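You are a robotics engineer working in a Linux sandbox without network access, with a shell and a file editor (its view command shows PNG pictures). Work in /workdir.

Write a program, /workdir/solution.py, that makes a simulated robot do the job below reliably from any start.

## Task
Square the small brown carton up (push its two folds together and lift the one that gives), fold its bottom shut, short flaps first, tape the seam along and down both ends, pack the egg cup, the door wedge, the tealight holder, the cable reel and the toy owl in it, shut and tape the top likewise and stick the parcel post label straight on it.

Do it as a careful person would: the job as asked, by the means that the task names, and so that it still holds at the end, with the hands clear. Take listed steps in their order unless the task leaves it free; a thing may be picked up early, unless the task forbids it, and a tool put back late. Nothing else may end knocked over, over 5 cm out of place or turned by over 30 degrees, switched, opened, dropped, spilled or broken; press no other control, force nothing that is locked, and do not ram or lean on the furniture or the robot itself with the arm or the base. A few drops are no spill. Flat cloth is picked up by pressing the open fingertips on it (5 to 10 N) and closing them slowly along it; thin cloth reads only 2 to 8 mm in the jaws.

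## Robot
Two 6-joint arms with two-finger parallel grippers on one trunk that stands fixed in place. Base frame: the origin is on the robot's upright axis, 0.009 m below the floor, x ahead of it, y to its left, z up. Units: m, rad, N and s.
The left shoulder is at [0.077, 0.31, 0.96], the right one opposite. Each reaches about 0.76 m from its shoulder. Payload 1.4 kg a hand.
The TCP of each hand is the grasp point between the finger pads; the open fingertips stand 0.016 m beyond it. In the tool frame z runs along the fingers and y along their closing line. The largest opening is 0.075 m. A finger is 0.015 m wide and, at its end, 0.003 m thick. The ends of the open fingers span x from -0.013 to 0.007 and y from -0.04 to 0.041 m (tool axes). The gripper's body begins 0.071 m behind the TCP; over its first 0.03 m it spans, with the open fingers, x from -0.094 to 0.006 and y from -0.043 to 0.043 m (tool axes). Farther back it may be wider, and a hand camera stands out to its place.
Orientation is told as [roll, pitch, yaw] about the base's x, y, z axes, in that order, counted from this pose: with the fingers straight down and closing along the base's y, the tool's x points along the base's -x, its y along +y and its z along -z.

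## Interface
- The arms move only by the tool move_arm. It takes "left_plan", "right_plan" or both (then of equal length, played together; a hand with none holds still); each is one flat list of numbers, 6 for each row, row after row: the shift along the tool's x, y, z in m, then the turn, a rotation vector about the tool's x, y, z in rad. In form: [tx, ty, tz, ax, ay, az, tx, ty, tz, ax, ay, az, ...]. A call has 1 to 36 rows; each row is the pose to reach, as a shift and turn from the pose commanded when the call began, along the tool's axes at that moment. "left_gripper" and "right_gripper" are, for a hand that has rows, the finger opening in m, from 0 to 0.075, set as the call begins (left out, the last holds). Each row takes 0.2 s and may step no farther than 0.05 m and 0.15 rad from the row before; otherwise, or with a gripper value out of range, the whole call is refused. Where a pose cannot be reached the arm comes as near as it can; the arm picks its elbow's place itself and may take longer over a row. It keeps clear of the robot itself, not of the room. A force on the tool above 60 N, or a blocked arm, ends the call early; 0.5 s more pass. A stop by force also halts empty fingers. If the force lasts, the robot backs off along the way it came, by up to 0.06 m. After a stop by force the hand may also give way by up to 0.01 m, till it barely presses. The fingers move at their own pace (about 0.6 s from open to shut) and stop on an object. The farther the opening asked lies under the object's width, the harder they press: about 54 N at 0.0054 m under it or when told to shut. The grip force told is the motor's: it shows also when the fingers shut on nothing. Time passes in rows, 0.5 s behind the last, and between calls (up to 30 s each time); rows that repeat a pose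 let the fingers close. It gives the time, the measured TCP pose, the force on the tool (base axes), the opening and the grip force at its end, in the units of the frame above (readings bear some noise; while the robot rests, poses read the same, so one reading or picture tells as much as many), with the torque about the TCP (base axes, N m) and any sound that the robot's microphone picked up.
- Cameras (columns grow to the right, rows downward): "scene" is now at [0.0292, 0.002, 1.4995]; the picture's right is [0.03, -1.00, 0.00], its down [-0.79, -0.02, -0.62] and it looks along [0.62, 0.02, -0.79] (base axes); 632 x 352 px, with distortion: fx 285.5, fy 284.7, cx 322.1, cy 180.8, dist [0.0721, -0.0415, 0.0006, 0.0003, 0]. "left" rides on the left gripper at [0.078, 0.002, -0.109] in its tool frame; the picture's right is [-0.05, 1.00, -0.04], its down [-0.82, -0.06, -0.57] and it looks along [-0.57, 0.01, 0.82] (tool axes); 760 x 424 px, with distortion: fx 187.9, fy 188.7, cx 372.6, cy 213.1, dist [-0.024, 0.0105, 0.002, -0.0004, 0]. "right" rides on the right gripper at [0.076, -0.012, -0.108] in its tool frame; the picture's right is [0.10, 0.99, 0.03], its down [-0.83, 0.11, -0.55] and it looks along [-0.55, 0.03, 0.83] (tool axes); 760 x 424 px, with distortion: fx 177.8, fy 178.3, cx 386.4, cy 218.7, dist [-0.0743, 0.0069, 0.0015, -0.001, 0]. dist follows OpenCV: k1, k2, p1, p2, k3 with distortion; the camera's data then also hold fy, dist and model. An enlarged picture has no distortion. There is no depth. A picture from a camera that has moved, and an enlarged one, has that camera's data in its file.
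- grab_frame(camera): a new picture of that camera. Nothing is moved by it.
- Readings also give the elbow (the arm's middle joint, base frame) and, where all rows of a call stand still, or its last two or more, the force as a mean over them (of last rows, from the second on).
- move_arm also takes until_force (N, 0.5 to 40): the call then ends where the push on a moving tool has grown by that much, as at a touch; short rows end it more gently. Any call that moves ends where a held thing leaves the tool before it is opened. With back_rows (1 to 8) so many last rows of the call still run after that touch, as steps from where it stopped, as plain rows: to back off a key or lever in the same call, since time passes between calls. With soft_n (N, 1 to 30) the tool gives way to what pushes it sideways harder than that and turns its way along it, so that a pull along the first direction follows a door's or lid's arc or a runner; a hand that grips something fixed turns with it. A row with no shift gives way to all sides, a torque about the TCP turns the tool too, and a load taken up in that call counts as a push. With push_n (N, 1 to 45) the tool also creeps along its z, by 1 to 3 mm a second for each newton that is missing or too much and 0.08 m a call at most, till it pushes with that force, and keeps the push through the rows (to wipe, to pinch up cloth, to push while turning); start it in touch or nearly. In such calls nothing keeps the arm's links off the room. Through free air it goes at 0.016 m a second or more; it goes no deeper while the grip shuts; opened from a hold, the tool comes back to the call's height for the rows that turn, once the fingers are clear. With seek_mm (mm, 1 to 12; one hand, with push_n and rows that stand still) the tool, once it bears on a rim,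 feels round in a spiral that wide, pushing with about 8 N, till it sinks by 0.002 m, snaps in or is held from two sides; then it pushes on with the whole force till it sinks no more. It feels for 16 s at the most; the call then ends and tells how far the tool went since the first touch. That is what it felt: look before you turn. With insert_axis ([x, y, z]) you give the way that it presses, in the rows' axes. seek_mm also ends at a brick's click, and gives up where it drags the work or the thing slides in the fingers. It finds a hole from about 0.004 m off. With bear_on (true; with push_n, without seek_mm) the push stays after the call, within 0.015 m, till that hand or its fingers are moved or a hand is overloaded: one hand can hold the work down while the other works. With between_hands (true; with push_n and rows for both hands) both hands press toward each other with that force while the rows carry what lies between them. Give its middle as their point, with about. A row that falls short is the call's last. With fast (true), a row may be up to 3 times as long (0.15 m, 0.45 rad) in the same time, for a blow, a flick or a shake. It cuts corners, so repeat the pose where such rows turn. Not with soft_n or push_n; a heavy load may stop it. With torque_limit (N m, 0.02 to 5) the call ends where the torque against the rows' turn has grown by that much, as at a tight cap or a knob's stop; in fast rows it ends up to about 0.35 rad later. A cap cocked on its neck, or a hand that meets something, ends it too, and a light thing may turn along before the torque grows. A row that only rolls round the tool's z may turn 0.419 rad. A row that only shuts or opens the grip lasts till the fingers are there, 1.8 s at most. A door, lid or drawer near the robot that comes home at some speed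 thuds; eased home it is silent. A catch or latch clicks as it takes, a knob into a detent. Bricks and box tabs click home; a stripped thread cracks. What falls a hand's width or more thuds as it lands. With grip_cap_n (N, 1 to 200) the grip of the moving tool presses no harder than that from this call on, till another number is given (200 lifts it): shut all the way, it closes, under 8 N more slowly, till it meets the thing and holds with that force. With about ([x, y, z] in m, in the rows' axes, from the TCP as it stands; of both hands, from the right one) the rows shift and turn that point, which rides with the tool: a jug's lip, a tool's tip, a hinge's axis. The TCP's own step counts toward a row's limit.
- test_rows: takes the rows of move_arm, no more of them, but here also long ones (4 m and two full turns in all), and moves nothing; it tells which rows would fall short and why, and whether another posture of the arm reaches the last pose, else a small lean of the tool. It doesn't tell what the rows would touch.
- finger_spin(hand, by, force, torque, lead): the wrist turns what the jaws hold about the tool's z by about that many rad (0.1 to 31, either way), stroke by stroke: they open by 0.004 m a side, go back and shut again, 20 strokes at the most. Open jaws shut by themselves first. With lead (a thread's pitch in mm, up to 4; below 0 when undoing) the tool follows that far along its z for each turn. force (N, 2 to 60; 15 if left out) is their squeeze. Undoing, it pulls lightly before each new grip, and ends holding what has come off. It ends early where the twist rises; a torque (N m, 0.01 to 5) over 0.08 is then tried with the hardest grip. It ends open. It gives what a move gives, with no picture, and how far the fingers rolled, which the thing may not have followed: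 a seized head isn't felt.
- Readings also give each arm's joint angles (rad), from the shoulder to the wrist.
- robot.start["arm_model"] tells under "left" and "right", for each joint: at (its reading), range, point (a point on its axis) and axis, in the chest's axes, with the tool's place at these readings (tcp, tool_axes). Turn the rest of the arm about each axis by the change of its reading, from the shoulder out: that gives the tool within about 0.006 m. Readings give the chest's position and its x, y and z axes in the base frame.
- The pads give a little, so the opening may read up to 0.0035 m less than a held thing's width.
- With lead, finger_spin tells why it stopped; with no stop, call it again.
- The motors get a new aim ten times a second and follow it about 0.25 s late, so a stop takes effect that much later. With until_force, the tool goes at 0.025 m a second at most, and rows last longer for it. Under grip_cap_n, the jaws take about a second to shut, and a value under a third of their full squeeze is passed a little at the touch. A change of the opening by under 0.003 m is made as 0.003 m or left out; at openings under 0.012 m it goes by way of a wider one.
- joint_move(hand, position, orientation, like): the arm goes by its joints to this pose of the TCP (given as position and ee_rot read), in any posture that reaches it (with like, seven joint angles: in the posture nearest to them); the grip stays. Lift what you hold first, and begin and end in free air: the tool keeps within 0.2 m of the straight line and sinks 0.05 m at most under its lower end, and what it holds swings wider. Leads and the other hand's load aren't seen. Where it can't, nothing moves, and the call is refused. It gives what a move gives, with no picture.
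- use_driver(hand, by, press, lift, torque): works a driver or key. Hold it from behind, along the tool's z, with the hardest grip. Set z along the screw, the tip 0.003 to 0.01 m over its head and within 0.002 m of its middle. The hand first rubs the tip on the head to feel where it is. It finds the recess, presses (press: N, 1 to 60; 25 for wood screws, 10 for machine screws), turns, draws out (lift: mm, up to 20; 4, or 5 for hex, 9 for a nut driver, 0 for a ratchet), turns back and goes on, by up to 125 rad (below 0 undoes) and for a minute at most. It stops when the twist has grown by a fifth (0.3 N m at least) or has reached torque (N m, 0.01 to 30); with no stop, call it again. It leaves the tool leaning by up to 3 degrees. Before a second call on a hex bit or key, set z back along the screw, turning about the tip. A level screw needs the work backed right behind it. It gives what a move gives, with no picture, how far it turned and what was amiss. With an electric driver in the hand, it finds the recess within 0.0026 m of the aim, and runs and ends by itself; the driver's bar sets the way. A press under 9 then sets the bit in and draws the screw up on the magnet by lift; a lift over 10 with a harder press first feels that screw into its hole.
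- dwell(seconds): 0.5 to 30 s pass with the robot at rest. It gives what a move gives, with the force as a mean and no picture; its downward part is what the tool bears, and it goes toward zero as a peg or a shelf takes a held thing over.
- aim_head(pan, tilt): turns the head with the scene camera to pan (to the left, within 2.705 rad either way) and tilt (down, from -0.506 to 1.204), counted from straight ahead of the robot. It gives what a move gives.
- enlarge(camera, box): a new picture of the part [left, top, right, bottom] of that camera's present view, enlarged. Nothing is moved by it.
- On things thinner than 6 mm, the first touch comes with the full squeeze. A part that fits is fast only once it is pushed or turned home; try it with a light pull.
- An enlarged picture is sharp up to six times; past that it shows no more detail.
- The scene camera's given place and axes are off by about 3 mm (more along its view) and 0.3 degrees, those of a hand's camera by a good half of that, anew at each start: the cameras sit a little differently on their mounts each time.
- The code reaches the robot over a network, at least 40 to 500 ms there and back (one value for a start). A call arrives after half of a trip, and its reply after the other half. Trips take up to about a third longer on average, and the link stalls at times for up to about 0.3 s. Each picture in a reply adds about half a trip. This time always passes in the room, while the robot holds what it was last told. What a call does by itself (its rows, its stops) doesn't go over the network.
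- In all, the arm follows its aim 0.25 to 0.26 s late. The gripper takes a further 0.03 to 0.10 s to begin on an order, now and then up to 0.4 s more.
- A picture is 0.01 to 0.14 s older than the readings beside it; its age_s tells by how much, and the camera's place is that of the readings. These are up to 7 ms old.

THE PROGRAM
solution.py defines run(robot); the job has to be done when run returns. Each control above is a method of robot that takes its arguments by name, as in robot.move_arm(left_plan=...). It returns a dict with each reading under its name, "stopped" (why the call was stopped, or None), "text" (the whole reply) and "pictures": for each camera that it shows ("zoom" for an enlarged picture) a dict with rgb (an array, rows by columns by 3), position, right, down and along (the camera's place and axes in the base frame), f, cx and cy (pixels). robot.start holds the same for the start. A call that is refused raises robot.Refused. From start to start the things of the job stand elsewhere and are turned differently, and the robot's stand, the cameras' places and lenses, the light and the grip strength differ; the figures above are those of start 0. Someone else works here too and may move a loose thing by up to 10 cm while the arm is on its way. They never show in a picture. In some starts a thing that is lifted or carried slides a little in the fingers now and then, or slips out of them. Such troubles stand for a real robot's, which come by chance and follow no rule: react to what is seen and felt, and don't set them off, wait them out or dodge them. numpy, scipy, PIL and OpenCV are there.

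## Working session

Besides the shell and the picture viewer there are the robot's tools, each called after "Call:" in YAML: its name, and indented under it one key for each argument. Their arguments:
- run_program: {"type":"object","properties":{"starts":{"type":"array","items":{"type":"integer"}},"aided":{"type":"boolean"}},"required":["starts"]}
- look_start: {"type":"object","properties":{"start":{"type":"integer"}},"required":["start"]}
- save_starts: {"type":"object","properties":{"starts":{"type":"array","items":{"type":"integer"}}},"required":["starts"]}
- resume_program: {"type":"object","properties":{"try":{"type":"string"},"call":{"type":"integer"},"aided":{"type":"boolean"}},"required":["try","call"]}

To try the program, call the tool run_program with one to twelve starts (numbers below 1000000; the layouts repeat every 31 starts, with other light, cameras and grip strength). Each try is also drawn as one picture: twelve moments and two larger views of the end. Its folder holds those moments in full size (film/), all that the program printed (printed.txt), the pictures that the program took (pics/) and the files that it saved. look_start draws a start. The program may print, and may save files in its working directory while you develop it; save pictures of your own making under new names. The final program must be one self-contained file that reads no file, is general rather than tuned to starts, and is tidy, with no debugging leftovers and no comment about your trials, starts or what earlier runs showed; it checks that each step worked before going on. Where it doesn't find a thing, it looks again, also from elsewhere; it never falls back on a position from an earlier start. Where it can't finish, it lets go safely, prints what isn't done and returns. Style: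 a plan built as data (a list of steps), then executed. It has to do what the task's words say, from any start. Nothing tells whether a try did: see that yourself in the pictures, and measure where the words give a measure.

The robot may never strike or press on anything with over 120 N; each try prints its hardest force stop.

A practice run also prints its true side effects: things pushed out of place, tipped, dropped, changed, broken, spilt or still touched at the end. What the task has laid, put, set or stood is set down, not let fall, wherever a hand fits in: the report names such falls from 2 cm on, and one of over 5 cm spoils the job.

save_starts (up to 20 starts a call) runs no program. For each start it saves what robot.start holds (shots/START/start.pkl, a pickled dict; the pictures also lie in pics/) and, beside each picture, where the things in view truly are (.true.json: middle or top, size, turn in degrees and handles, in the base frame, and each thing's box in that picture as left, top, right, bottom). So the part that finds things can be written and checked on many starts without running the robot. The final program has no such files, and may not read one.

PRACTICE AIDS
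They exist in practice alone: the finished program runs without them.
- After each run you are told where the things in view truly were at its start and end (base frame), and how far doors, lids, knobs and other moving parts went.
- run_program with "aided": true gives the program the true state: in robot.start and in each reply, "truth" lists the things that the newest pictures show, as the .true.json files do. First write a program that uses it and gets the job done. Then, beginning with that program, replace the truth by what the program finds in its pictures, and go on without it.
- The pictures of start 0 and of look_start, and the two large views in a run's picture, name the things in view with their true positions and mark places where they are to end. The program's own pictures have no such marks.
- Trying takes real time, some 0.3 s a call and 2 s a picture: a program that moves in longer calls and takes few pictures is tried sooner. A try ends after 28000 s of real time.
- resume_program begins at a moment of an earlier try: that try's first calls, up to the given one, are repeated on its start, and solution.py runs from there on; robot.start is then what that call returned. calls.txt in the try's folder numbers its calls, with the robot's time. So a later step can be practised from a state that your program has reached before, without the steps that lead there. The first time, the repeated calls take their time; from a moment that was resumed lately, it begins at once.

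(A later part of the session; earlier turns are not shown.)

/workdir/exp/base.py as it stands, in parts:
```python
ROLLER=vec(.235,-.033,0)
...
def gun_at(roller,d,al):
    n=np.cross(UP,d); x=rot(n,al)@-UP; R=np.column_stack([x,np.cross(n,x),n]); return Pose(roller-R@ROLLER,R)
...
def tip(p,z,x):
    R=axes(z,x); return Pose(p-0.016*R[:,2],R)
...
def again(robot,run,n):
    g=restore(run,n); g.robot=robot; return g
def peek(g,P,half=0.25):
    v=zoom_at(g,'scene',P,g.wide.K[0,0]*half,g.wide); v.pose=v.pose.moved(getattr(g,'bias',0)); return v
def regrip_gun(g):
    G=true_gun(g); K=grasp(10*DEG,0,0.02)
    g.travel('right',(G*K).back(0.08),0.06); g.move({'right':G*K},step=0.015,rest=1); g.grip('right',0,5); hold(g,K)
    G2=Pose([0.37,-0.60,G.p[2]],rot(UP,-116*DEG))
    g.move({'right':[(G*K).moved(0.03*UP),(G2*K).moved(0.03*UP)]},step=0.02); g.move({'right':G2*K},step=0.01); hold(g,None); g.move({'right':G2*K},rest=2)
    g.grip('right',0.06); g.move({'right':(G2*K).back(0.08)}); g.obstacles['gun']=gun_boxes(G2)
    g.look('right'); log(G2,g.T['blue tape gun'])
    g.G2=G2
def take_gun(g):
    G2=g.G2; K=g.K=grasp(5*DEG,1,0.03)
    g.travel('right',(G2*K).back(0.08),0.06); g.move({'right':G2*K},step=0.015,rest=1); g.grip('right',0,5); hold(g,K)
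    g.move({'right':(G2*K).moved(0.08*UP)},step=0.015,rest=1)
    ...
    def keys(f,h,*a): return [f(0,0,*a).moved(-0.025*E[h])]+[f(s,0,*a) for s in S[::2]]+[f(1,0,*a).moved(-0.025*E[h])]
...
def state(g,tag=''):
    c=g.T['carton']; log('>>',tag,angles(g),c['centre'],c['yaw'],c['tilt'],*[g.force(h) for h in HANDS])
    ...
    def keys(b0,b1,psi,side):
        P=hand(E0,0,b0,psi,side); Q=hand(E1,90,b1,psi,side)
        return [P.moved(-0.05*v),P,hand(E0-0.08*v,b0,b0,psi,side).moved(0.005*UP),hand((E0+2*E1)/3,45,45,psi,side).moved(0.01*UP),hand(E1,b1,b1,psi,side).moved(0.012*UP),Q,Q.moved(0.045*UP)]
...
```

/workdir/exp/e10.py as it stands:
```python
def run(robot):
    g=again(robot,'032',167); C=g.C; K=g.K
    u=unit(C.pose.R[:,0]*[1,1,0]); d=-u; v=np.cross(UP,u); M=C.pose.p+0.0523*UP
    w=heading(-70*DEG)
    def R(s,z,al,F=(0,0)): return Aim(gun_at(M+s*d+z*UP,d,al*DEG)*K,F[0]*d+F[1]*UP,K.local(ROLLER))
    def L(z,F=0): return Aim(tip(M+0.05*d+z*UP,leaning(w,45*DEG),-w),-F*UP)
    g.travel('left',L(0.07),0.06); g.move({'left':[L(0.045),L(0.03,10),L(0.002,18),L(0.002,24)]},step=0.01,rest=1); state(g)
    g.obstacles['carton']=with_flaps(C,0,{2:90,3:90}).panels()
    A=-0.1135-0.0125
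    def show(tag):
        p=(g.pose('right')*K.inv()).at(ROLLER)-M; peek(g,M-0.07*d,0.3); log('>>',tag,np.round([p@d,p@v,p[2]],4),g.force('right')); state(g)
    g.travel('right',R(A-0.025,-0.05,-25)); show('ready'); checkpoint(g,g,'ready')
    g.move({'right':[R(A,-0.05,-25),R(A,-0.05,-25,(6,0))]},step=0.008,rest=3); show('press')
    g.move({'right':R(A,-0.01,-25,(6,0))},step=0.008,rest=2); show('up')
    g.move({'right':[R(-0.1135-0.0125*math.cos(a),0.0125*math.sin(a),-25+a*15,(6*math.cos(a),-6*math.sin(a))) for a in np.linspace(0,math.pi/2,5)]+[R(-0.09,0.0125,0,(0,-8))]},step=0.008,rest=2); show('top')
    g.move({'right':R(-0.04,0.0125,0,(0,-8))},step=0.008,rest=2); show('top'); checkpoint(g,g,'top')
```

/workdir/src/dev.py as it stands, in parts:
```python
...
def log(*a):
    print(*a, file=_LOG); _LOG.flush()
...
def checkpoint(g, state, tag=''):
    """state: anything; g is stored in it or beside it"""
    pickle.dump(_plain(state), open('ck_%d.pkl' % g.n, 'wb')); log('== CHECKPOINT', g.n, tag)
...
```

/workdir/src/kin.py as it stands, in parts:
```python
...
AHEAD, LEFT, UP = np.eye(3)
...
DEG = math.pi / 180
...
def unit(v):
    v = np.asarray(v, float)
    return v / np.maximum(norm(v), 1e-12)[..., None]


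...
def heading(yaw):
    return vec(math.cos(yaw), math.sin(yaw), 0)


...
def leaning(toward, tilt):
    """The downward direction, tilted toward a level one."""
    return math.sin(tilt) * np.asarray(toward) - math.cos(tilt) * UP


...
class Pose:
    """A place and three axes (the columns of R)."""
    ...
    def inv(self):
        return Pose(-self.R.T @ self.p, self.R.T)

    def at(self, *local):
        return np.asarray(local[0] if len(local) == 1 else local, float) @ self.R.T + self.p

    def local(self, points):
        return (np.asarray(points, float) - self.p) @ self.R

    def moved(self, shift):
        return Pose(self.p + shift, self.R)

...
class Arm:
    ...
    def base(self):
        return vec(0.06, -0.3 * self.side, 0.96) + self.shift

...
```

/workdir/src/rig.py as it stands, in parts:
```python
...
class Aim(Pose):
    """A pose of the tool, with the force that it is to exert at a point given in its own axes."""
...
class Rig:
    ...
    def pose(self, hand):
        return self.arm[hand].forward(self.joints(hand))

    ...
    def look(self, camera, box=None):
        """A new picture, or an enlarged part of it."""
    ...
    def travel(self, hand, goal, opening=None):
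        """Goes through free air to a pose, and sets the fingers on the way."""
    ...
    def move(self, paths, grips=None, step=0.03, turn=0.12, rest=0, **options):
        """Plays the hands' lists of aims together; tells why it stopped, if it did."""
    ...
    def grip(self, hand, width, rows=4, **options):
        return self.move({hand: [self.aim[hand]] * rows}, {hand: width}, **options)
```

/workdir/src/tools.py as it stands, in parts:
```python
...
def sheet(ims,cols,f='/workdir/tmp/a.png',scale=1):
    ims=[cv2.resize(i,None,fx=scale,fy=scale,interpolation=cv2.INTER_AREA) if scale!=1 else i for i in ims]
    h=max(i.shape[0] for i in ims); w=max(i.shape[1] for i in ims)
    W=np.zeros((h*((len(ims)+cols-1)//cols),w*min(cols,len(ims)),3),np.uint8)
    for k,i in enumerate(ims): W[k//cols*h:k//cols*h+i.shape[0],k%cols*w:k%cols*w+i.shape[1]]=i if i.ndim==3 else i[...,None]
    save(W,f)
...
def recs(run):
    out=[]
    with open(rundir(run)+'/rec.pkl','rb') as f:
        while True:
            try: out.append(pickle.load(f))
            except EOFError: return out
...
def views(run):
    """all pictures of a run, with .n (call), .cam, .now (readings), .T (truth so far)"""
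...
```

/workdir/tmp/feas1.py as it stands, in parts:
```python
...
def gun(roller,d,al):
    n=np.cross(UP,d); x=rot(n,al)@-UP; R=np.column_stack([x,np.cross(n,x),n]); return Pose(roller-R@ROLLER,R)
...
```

```bash
cd /workdir && ./lg; ALL=1 ./zs - 3 420
```

```text
runs/034_start6
>>  bbf:90 btf:0? bw:90 fbf:90 ftf:0 lbf:96 ltf:0 lw:89 rbf:95 rtf:0 rw:89 [0.286, -0.179, 0.871] -92.0 90 [ 0.1  1.7 24.9] [ 1.2  0.  -3.5]
>> ready [-0.1516  0.0019 -0.0492] [ 0.8  0.2 -3. ]
>>  bbf:90 btf:0? bw:90 fbf:90 ftf:0 lbf:96 ltf:0 lw:89 rbf:95 rtf:0? rw:89 [0.286, -0.179, 0.871] -92.0 90 [-1.7  2.  25.9] [ 0.8  0.2 -3. ]
== CHECKPOINT 171 ready
>> press [-0.1182  0.0009 -0.0417] [ 0.  -5.2 -2.9]
>>  bbf:90 btf:0? bw:90 fbf:90 ftf:0 lbf:96 ltf:0 lw:89 rbf:95 rtf:0? rw:89? [0.286, -0.179, 0.871] -92.0 90 [-0.7  2.4 25.8] [ 0.  -5.2 -2.9]
>> up [-0.1155 -0.0029 -0.0097] [ 0.  -5.4 -5.7]
>>  bbf:90 btf:0? bw:90 fbf:90 ftf:0? lbf:96 ltf:0 lw:89 rbf:95 rtf:0? rw:89? [0.286, -0.179, 0.871] -92.0 90 [-0.9  2.8 25.1] [ 0.  -5.4 -5.7]
>> top [-0.1195 -0.0491 -0.0406] [ 0.9 -1.4 -3.8]
>>  bbf:90 btf:0? bw:90 fbf:90 ftf:0? lbf:96 ltf:0 lw:89 rbf:95 rtf:0? rw:89? [0.286, -0.179, 0.871] -92.0 90 [-0.4  1.9 26.1] [ 0.9 -1.4 -3.8]
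>> top [-0.109  -0.0589 -0.0466] [-0.7 -5.1 -4.9]
>>  bbf:90 btf:0? bw:90 fbf:90 ftf:0? lbf:96 ltf:0 lw:89 rbf:95 rtf:0? rw:89? [0.286, -0.179, 0.871] -92.0 90 [ 0.   3.  26.2] [-0.7 -5.1 -4.9]
== CHECKPOINT 179 top
5
```

View /workdir/tmp/a.png

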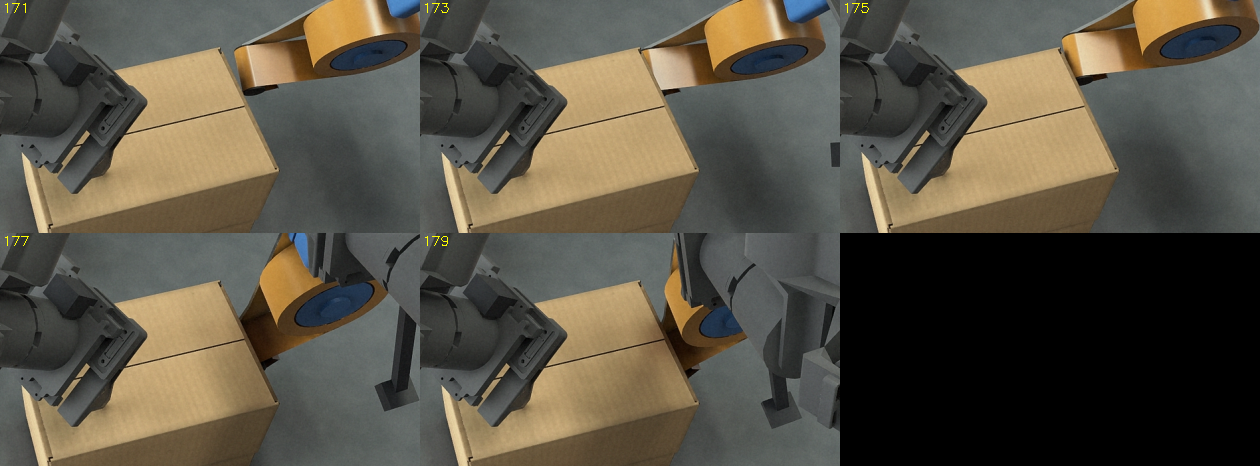

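```bash
cd /workdir && python3 - <<'E'
s=open('exp/base.py').read()
s=s.replace("g.grip('right',0,5); hold","g.grip('right',0,5,grip_cap_n=200); hold")
open('exp/base.py','w').write(s)
s=open('exp/e10.py').read()
s=s.replace("g=again(robot,'032',167); C=g.C;","g=again(robot,'032',162); take_gun(g); C=g.C;")
s=s.replace("; state(g)\n    g.travel('right'","; log(g.T['blue tape gun'],g.pose('right')*K.inv()); state(g)\n    g.travel('right'")
i=s.index("    g.move({'right':R(A,-0.01")
s=s[:i]+'''    g.move({'right':R(A,-0.02,-25,(6,0))},step=0.008,rest=2); show('up')
    g.move({'right':R(A,0.0,-25,(2,0))},step=0.008,rest=2); show('up')
    g.move({'right':R(A,0.04,-25)},step=0.008,rest=2); show('above')
    g.move({'right':R(-0.09,0.04,-10)},step=0.008,rest=2); show('over'); g.look('left')
'''
open('exp/e10.py','w').write(s)
E
./mk e10; python3 src/fake.py 032 162 | cut -c1-100
```

```text
{'name': 'blue tape gun', 'centre': [0.342, -0.709, 0.774], 'size': [0.307, 0.125, 0.058], 'yaw': -1
== CHECKPOINT 170 ready
{'name': 'blue tape gun', 'centre': [0.342, -0.709, 0.774], 'size': [0.307, 0.125, 0.058], 'yaw': -1
{'name': 'blue tape gun', 'centre': [0.342, -0.709, 0.774], 'size': [0.307, 0.125, 0.058], 'yaw': -1
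{'name': 'blue tape gun', 'centre': [0.342, -0.709, 0.774], 'size': [0.307, 0.125, 0.058], 'yaw': -1
{'name': 'blue tape gun', 'centre': [0.342, -0.709, 0.774], 'size': [0.307, 0.125, 0.058], 'yaw': -1
{'name': 'blue tape gun', 'centre': [0.342, -0.709, 0.774], 'size': [0.307, 0.125, 0.058], 'yaw': -1
sim 39 s, cpu 0 s
```

Call:
resume_program:
  try: "032_start6"
  call: 162
  aided: true

```text
start 6: the program ran to its end; ended at 615 s after 19 calls; force stops 0; side effects: order box back bottom is still touched; order box front bottom is still touched; order gun is still touched; picture: runs/035_start6/film.png
truly, at the start (base frame, m): small brown carton middle [0.425, -0.142, 0.747], turned -108.0 degrees; egg cup middle [0.553, 0.073, 0.771], turned -117.0 degrees; small brown carton inside top [0.382, -0.128, 0.823], turned -108.0 degrees; door wedge middle [0.495, 0.215, 0.765], turned -164.0 degrees; tealight holder middle [0.479, 0.135, 0.765], turned 154.0 degrees; cable reel middle [0.552, 0.139, 0.762], turned 97.0 degrees; toy owl middle [0.485, 0.058, 0.77], turned -80.0 degrees; parcel post label middle [0.663, -0.077, 0.82], turned -96.0 degrees; small brown carton left bottom flap middle [0.354, -0.083, 0.753], turned to 0.0 degrees (shut 90.0, open 0.0); small brown carton front bottom flap middle [0.34, -0.115, 0.747], turned to 0.0 degrees (shut 90.0, open 0.0); small brown carton left wall middle [0.435, -0.108, 0.753], turned to 2.0 degrees (shut 90.0, open 0.0); small brown carton back bottom flap middle [0.295, -0.258, 0.756], turned to 0.0 degrees (shut 90.0, open 0.0); small brown carton back wall middle [0.379, -0.285, 0.756], turned to 178.0 degrees (shut 90.0, open 0.0); small brown carton right bottom flap middle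 [0.288, -0.292, 0.749], turned to -0.0 degrees (shut 90.0, open 0.0); small brown carton left top flap middle [0.516, -0.134, 0.753], turned to 0.0 degrees (shut 90.0, open 0.0); small brown carton front top flap middle [0.509, -0.168, 0.747], turned to 0.0 degrees (shut 90.0, open 0.0)
truly, at the end (base frame, m): small brown carton middle [0.284, -0.179, 0.871], turned -91.0 degrees; small brown carton inside top [0.361, -0.18, 0.916], turned -91.0 degrees; tealight holder middle [0.481, 0.135, 0.765], turned 155.0 degrees; toy owl middle [0.488, 0.058, 0.77], turned -80.0 degrees; parcel post label middle [0.663, -0.077, 0.82], turned -96.0 degrees; small brown carton left bottom flap middle [0.362, -0.108, 0.914], turned to 96.3 degrees (shut 90.0, open 0.0); small brown carton front bottom flap middle [0.323, -0.18, 0.922], turned to 90.6 degrees (shut 90.0, open 0.0); small brown carton left wall middle [0.363, -0.07, 0.871], turned to 89.1 degrees (shut 90.0, open 0.0); small brown carton back bottom flap middle [0.4, -0.183, 0.922], turned to 90.5 degrees (shut 90.0, open 0.0); blue tape gun middle [0.363, -0.347, 1.098], turned 78.0 degrees; small brown carton back wall middle [0.438, -0.184, 0.871], turned to 90.9 degrees (shut 90.0, open 0.0); small brown carton right bottom flap middle [0.36, -0.255, 0.915], turned to 94.2 degrees (shut 90.0, open 0.0); small brown carton left top flap middle [0.363, -0.07, 0.786], turned to -0.0 degrees (shut 90.0, open 0.0); small brown carton front top flap middle [0.285, -0.179, 0.783], turned to 0.4 degrees (shut 90.0, open 0.0); small brown carton right wall middle [0.359, -0.293, 0.871], turned to 89.1 degrees (shut 90.0, open 0.0); order tray middle [0.506, 0.15, 0.753], turned -163.0 degrees
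truly, parts that move: small brown carton left bottom flap turns from 90 (shut) to 0 (open) degrees: 0 at the start, 0 to 96.3 on the way, 96.3 at the end; small brown carton front bottom flap turns from 90 (shut) to 0 (open) degrees: 0 at the start, 0 to 90.6 on the way, 90.6 at the end; small brown carton left wall turns from 90 (shut) to 0 (open) degrees: 2 at the start, 2 to 89.6 on the way, 89.1 at the end; small brown carton back bottom flap turns from 90 (shut) to 0 (open) degrees: 0 at the start, 0 to 90.5 on the way, 90.5 at the end; small brown carton back wall turns from 90 (shut) to 0 (open) degrees: 178 at the start, 90.4 to 178 on the way, 90.9 at the end; small brown carton right bottom flap turns from 90 (shut) to 0 (open) degrees: -0 at the start, -0 to 94.2 on the way, 94.2 at the end; small brown carton left top flap turns from 90 (shut) to 0 (open) degrees: 0 at the start, 0 to 0 on the way, -0 at the end; small brown carton front top flap turns from 90 (shut) to 0 (open) degrees: 0 at the start, -0.6 to 1.7 on the way, 0.4 at the end
```

```bash
cd /workdir && ./lg | grep -v '^>>  bbf'; ALL=1 ./zs - 3 420
```

```text
runs/035_start6
>> ready [-0.1531  0.004  -0.0474] [ 0.2 -1.2 -3.8]
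{'name': 'blue tape gun', 'centre': [0.362, -0.437, 0.984], 'size': [0.307, 0.125, 0.058], 'yaw': 86.0, 'tilt': 91, 'foot_top_z': [0.818, 1.15], 'handles': [[0.359, -0.461, 1.076]], 'n': 170} [0.3557 -0.4627 1.0768 | -88.8 -65.4 -92.8]
== CHECKPOINT 170 ready
     !! heard: rip
>> press [-0.1236  0.0013 -0.043 ] [-0.4 -5.2 -2.4]
{'name': 'blue tape gun', 'centre': [0.36, -0.413, 0.987], 'size': [0.307, 0.125, 0.058], 'yaw': 86.0, 'tilt': 92, 'foot_top_z': [0.821, 1.154], 'handles': [[0.357, -0.437, 1.079]], 'n': 172} [0.3545 -0.4359 1.0795 | -88.3 -64.6 -92.6]
     !! heard: rip
>> up [-0.1218  0.0004 -0.0203] [-0.7 -5.9 -4.9]
{'name': 'blue tape gun', 'centre': [0.359, -0.414, 1.009], 'size': [0.307, 0.125, 0.058], 'yaw': 87.0, 'tilt': 91, 'foot_top_z': [0.843, 1.174], 'handles': [[0.357, -0.438, 1.1]], 'n': 174} [0.3550 -0.4366 1.1005 | -90.4 -63.9 -91.4]
     !! heard: rip
>> up [-0.1217  0.0014  0.0026] [ 0.3 -0.5 -4.2]
{'name': 'blue tape gun', 'centre': [0.36, -0.411, 1.032], 'size': [0.307, 0.125, 0.058], 'yaw': 87.0, 'tilt': 91, 'foot_top_z': [0.866, 1.197], 'handles': [[0.358, -0.436, 1.123]], 'n': 176} [0.3554 -0.4352 1.1243 | -89.4 -64.3 -92.0]
>> above [-0.1254  0.003   0.0406] [ 0.6  0.4 -5. ]
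{'name': 'blue tape gun', 'centre': [0.361, -0.412, 1.072], 'size': [0.307, 0.125, 0.058], 'yaw': 86.0, 'tilt': 92, 'foot_top_z': [0.906, 1.238], 'handles': [[0.358, -0.436, 1.164]], 'n': 178} [0.3551 -0.4353 1.1646 | -88.2 -65.3 -93.1]
>> over [-0.0893  0.0064  0.0447] [ 0.4 -0.2 -4.2]
{'name': 'blue tape gun', 'centre': [0.363, -0.347, 1.098], 'size': [0.307, 0.125, 0.058], 'yaw': 78.0, 'tilt': 92, 'foot_top_z': [0.935, 1.261], 'handles': [[0.36, -0.346, 1.193]], 'n': 180} [0.3577 -0.3452 1.1944 | -81.8 -79.7 -99.7]
7
```

View /workdir/tmp/a.png

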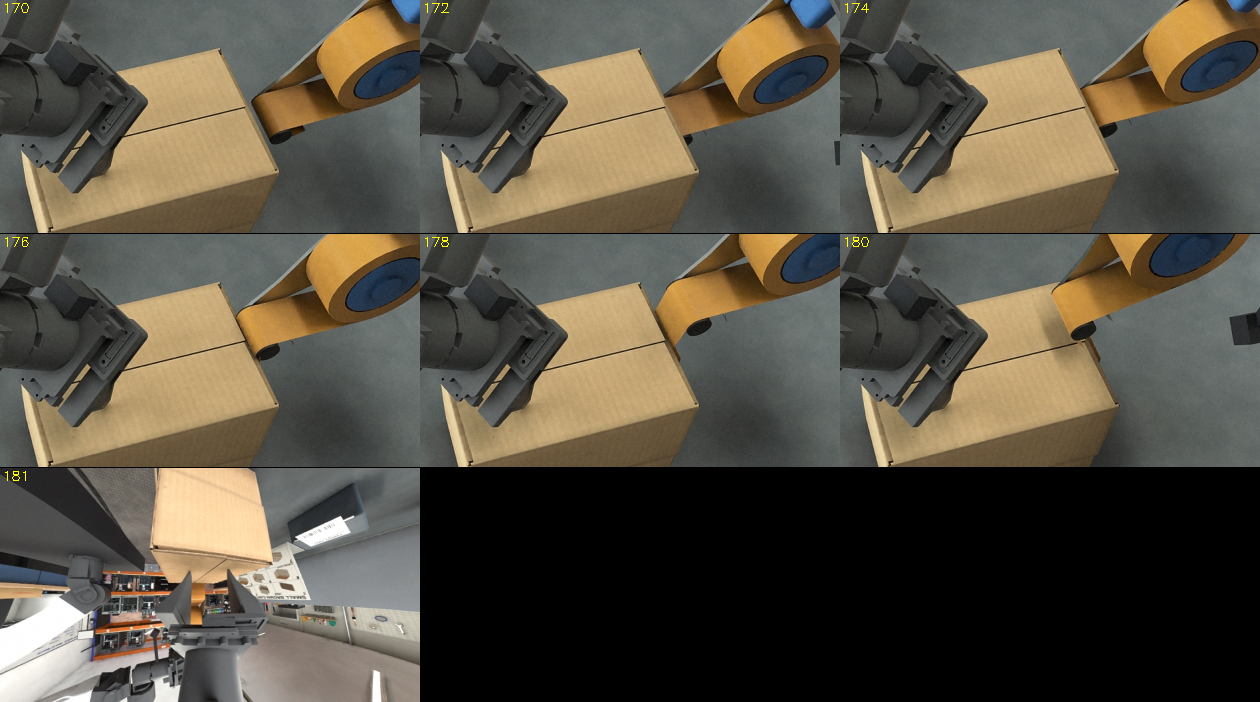

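```bash
cd /workdir
python3 - <<'E'
import sys; sys.path.insert(0,'src')
from tools import *
vs={v.n:v for v in views('035')}
print(vs[178].rgb.shape)
ims=[vs[n].rgb for n in (178,180)]
ims=[cv2.resize(i[int(.15*i.shape[0]):int(.7*i.shape[0]),int(.42*i.shape[1]):int(.8*i.shape[1])],(420,340),interpolation=cv2.INTER_CUBIC) for i in ims]
sheet(ims,2)
print([k for k in recs('035')[-4].keys()])
E
ls runs/035_start6/film; python3 -c "
from PIL import Image; print(Image.open('/workdir/runs/035_start6/film.png').size)"
```

```text
(351, 632, 3)
['stopped', 'text', '3.60 times; it has an f, cx and cy of its own', 'truth', 'name', 'args', 'n', 'cams', 'offset', 'sent']
00_491s.png
01_491s.png
02_517s.png
03_517s.png
04_553s.png
05_553s.png
06_583s.png
07_583s.png
08_614s.png
09_614s.png
10_615s.png
11_615s.png
(1280, 1000)
```

View /workdir/tmp/a.png

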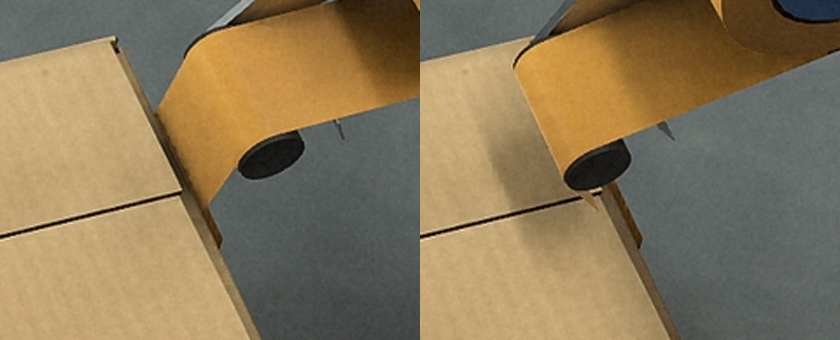

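View /workdir/runs/035_start6/film.png

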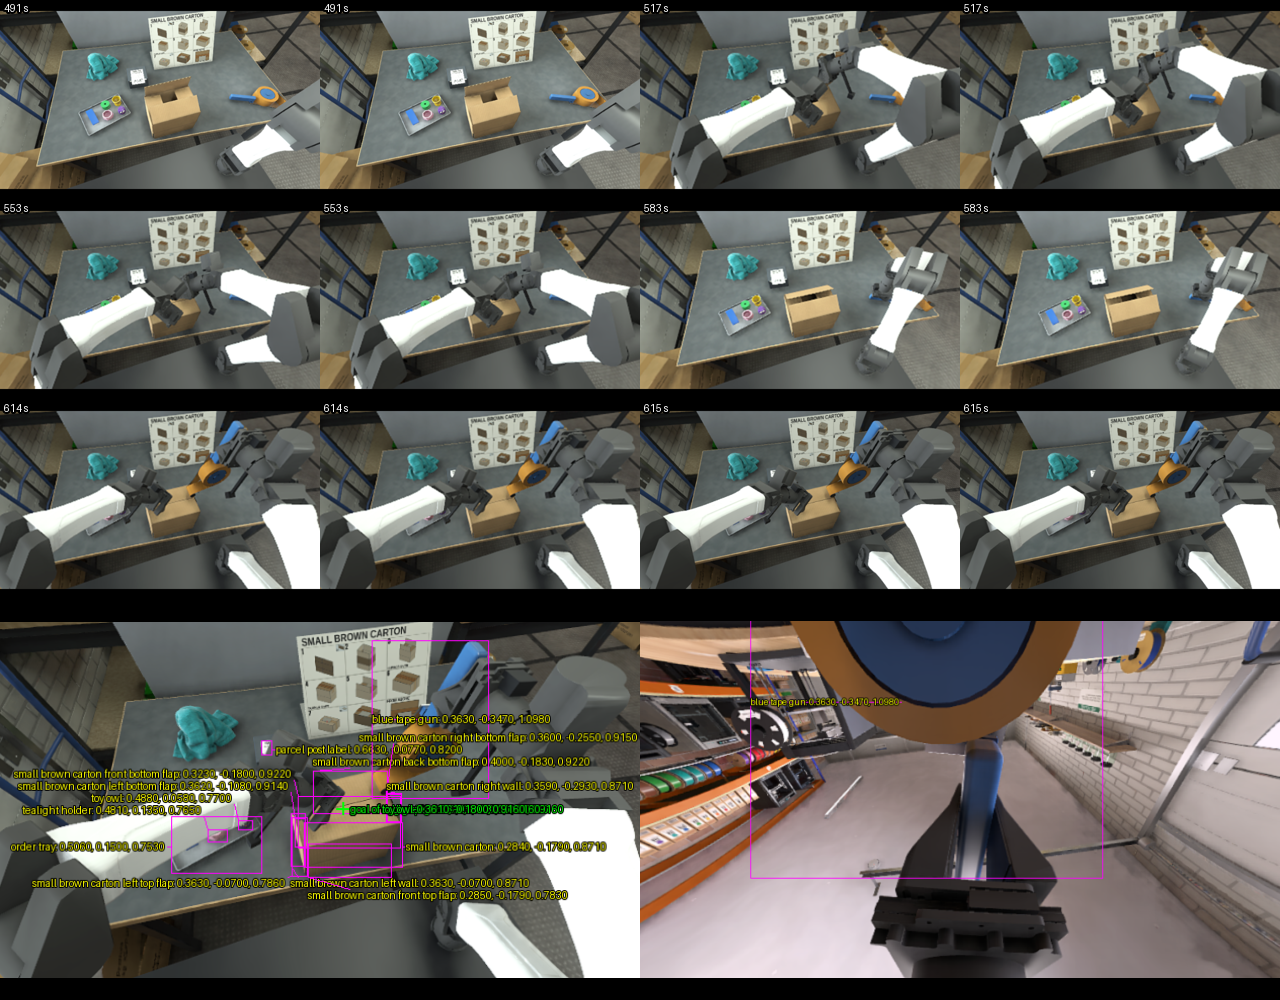

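```bash
cd /workdir && cat > exp/e11.py <<'E'
def run(robot):
    g=again(robot,'035',170); C=g.C; K=g.K
    u=unit(C.pose.R[:,0]*[1,1,0]); d=-u; v=np.cross(UP,u); M=C.pose.p+0.0523*UP
    def R(s,z,al,F=(0,0)): return Aim(gun_at(M+s*d+z*UP,d,al*DEG)*K,F[0]*d+F[1]*UP,K.local(ROLLER))
    A=-0.1135-0.0125
    def show(tag,c=0):
        p=(g.pose('right')*K.inv()).at(ROLLER)-M; peek(g,M+c*d,0.36); state(g,(tag,np.round([p@d,p@v,p[2]],4)))
    go=lambda *p,**k: g.move({'right':list(p)},step=0.008,turn=0.06,rest=2)
    go(R(A,-0.055,-25),R(A,-0.055,-25,(4,0)),R(A,-0.01,-25,(4,0)),R(A+0.003,0.005,-25,(2,0)),R(A+0.01,0.02,-20),R(-0.104,0.018,-10)); show('over')
    go(R(-0.104,0.0125,0),R(-0.104,0.0125,0,(0,-8))); show('down')
    go(R(-0.02,0.0125,0,(0,-8))); show('mid'); checkpoint(g,g,'mid')
    L=Pose(g.aim['left'].p,g.aim['left'].R); g.move({'left':[L,L.moved(0.03*UP+0.03*d)]},step=0.01); show('free')
    g.travel('left',tip(M+0.36*d+0.16*v+0.06*UP,leaning(heading(-100*DEG),50*DEG),-UP)); g.look('left')
    go(R(0.04,0.0125,20,(0,-8)),R(0.10,0.0125,48,(0,-8))); show('end',0.05); g.look('left'); checkpoint(g,g,'end')
    go(R(0.112,0.0125,50,(0,-2)),R(0.122,0.009,50),R(-A,0,50),R(-A-0.004,-0.025,52)); show('B',0.08); g.look('left')
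    go(R(-A-0.008,-0.055,52)); show('B',0.08); g.look('left'); checkpoint(g,g,'B')
    go(R(-A,-0.055,25)); show('cut',0.08); g.look('left')
    go(R(-A+0.03,-0.065,20)); show('off',0.08); g.look('left')
E
./mk e11; python3 src/fake.py 035 170 | cut -c1-100
```

```text
== CHECKPOINT 176 mid
sim 16 s, cpu 0 sTraceback (most recent call last):
  File "/workdir/src/fake.py", line 30, in <module>
    try: G['run'](r)
         ~~~~~~~~^^^
  File "/workdir/solution.py", line 1014, in run
    g.travel('left',tip(M+0.36*d+0.16*v+0.06*UP,leaning(heading(-100*DEG),50*DEG),-UP)); g.look('left')
    ~~~~~~~~^^^^^^^^^^^^^^^^^^^^^^^^^^^^^^^^^^^^^^^^^^^^^^^^^^^^^^^^^^^^^^^^^^^^^^^^^^^
  File "/workdir/solution.py", line 386, in travel
    raise Failed('the %s arm cannot reach there' % hand)
<run_path>.Failed: the left arm cannot reach there
```

```bash
cd /workdir; ls; ls src exp runs; wc -l src/* exp/*
```

```text
build.py
exp
lg
mk
mont.py
old
pics
runs
shots
solution.py
src
start0
tmp
zs
exp:
base.py
e1.py
e10.py
e11.py
e2.py
e3.py
e4.py
e5.py
e6.py
e7.py
e8.py
e9.py

runs:
003_start0
004_start0
005_start0
006_start0
007_start2
007_start3
007_start4
007_start6
007_start7
007_start9
008_start6
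009_start6
010_start3
011_start3
012_start3
013_start3
014_start3
015_start3
016_start0
016_start18
016_start3
016_start6
017_start6
018_start6
019_start6
020_start6
021_start6
022_start6
023_start6
024_start6
025_start6
026_start6
027_start6
028_start6
029_start6
030_start6
031_start6
032_start6
033_start6
034_start6
035_start6

src:
calib.py
dev.py
fake.py
kin.py
rig.py
see.py
tools.py
touch.py
   65 src/calib.py
   64 src/dev.py
   31 src/fake.py
  226 src/kin.py
  228 src/rig.py
  153 src/see.py
   78 src/tools.py
   87 src/touch.py
  173 exp/base.py
   30 exp/e1.py
   17 exp/e10.py
   18 exp/e11.py
   39 exp/e2.py
   27 exp/e3.py
   31 exp/e4.py
   19 exp/e5.py
   14 exp/e6.py
    3 exp/e7.py
   22 exp/e8.py
   24 exp/e9.py
 1349 total
```

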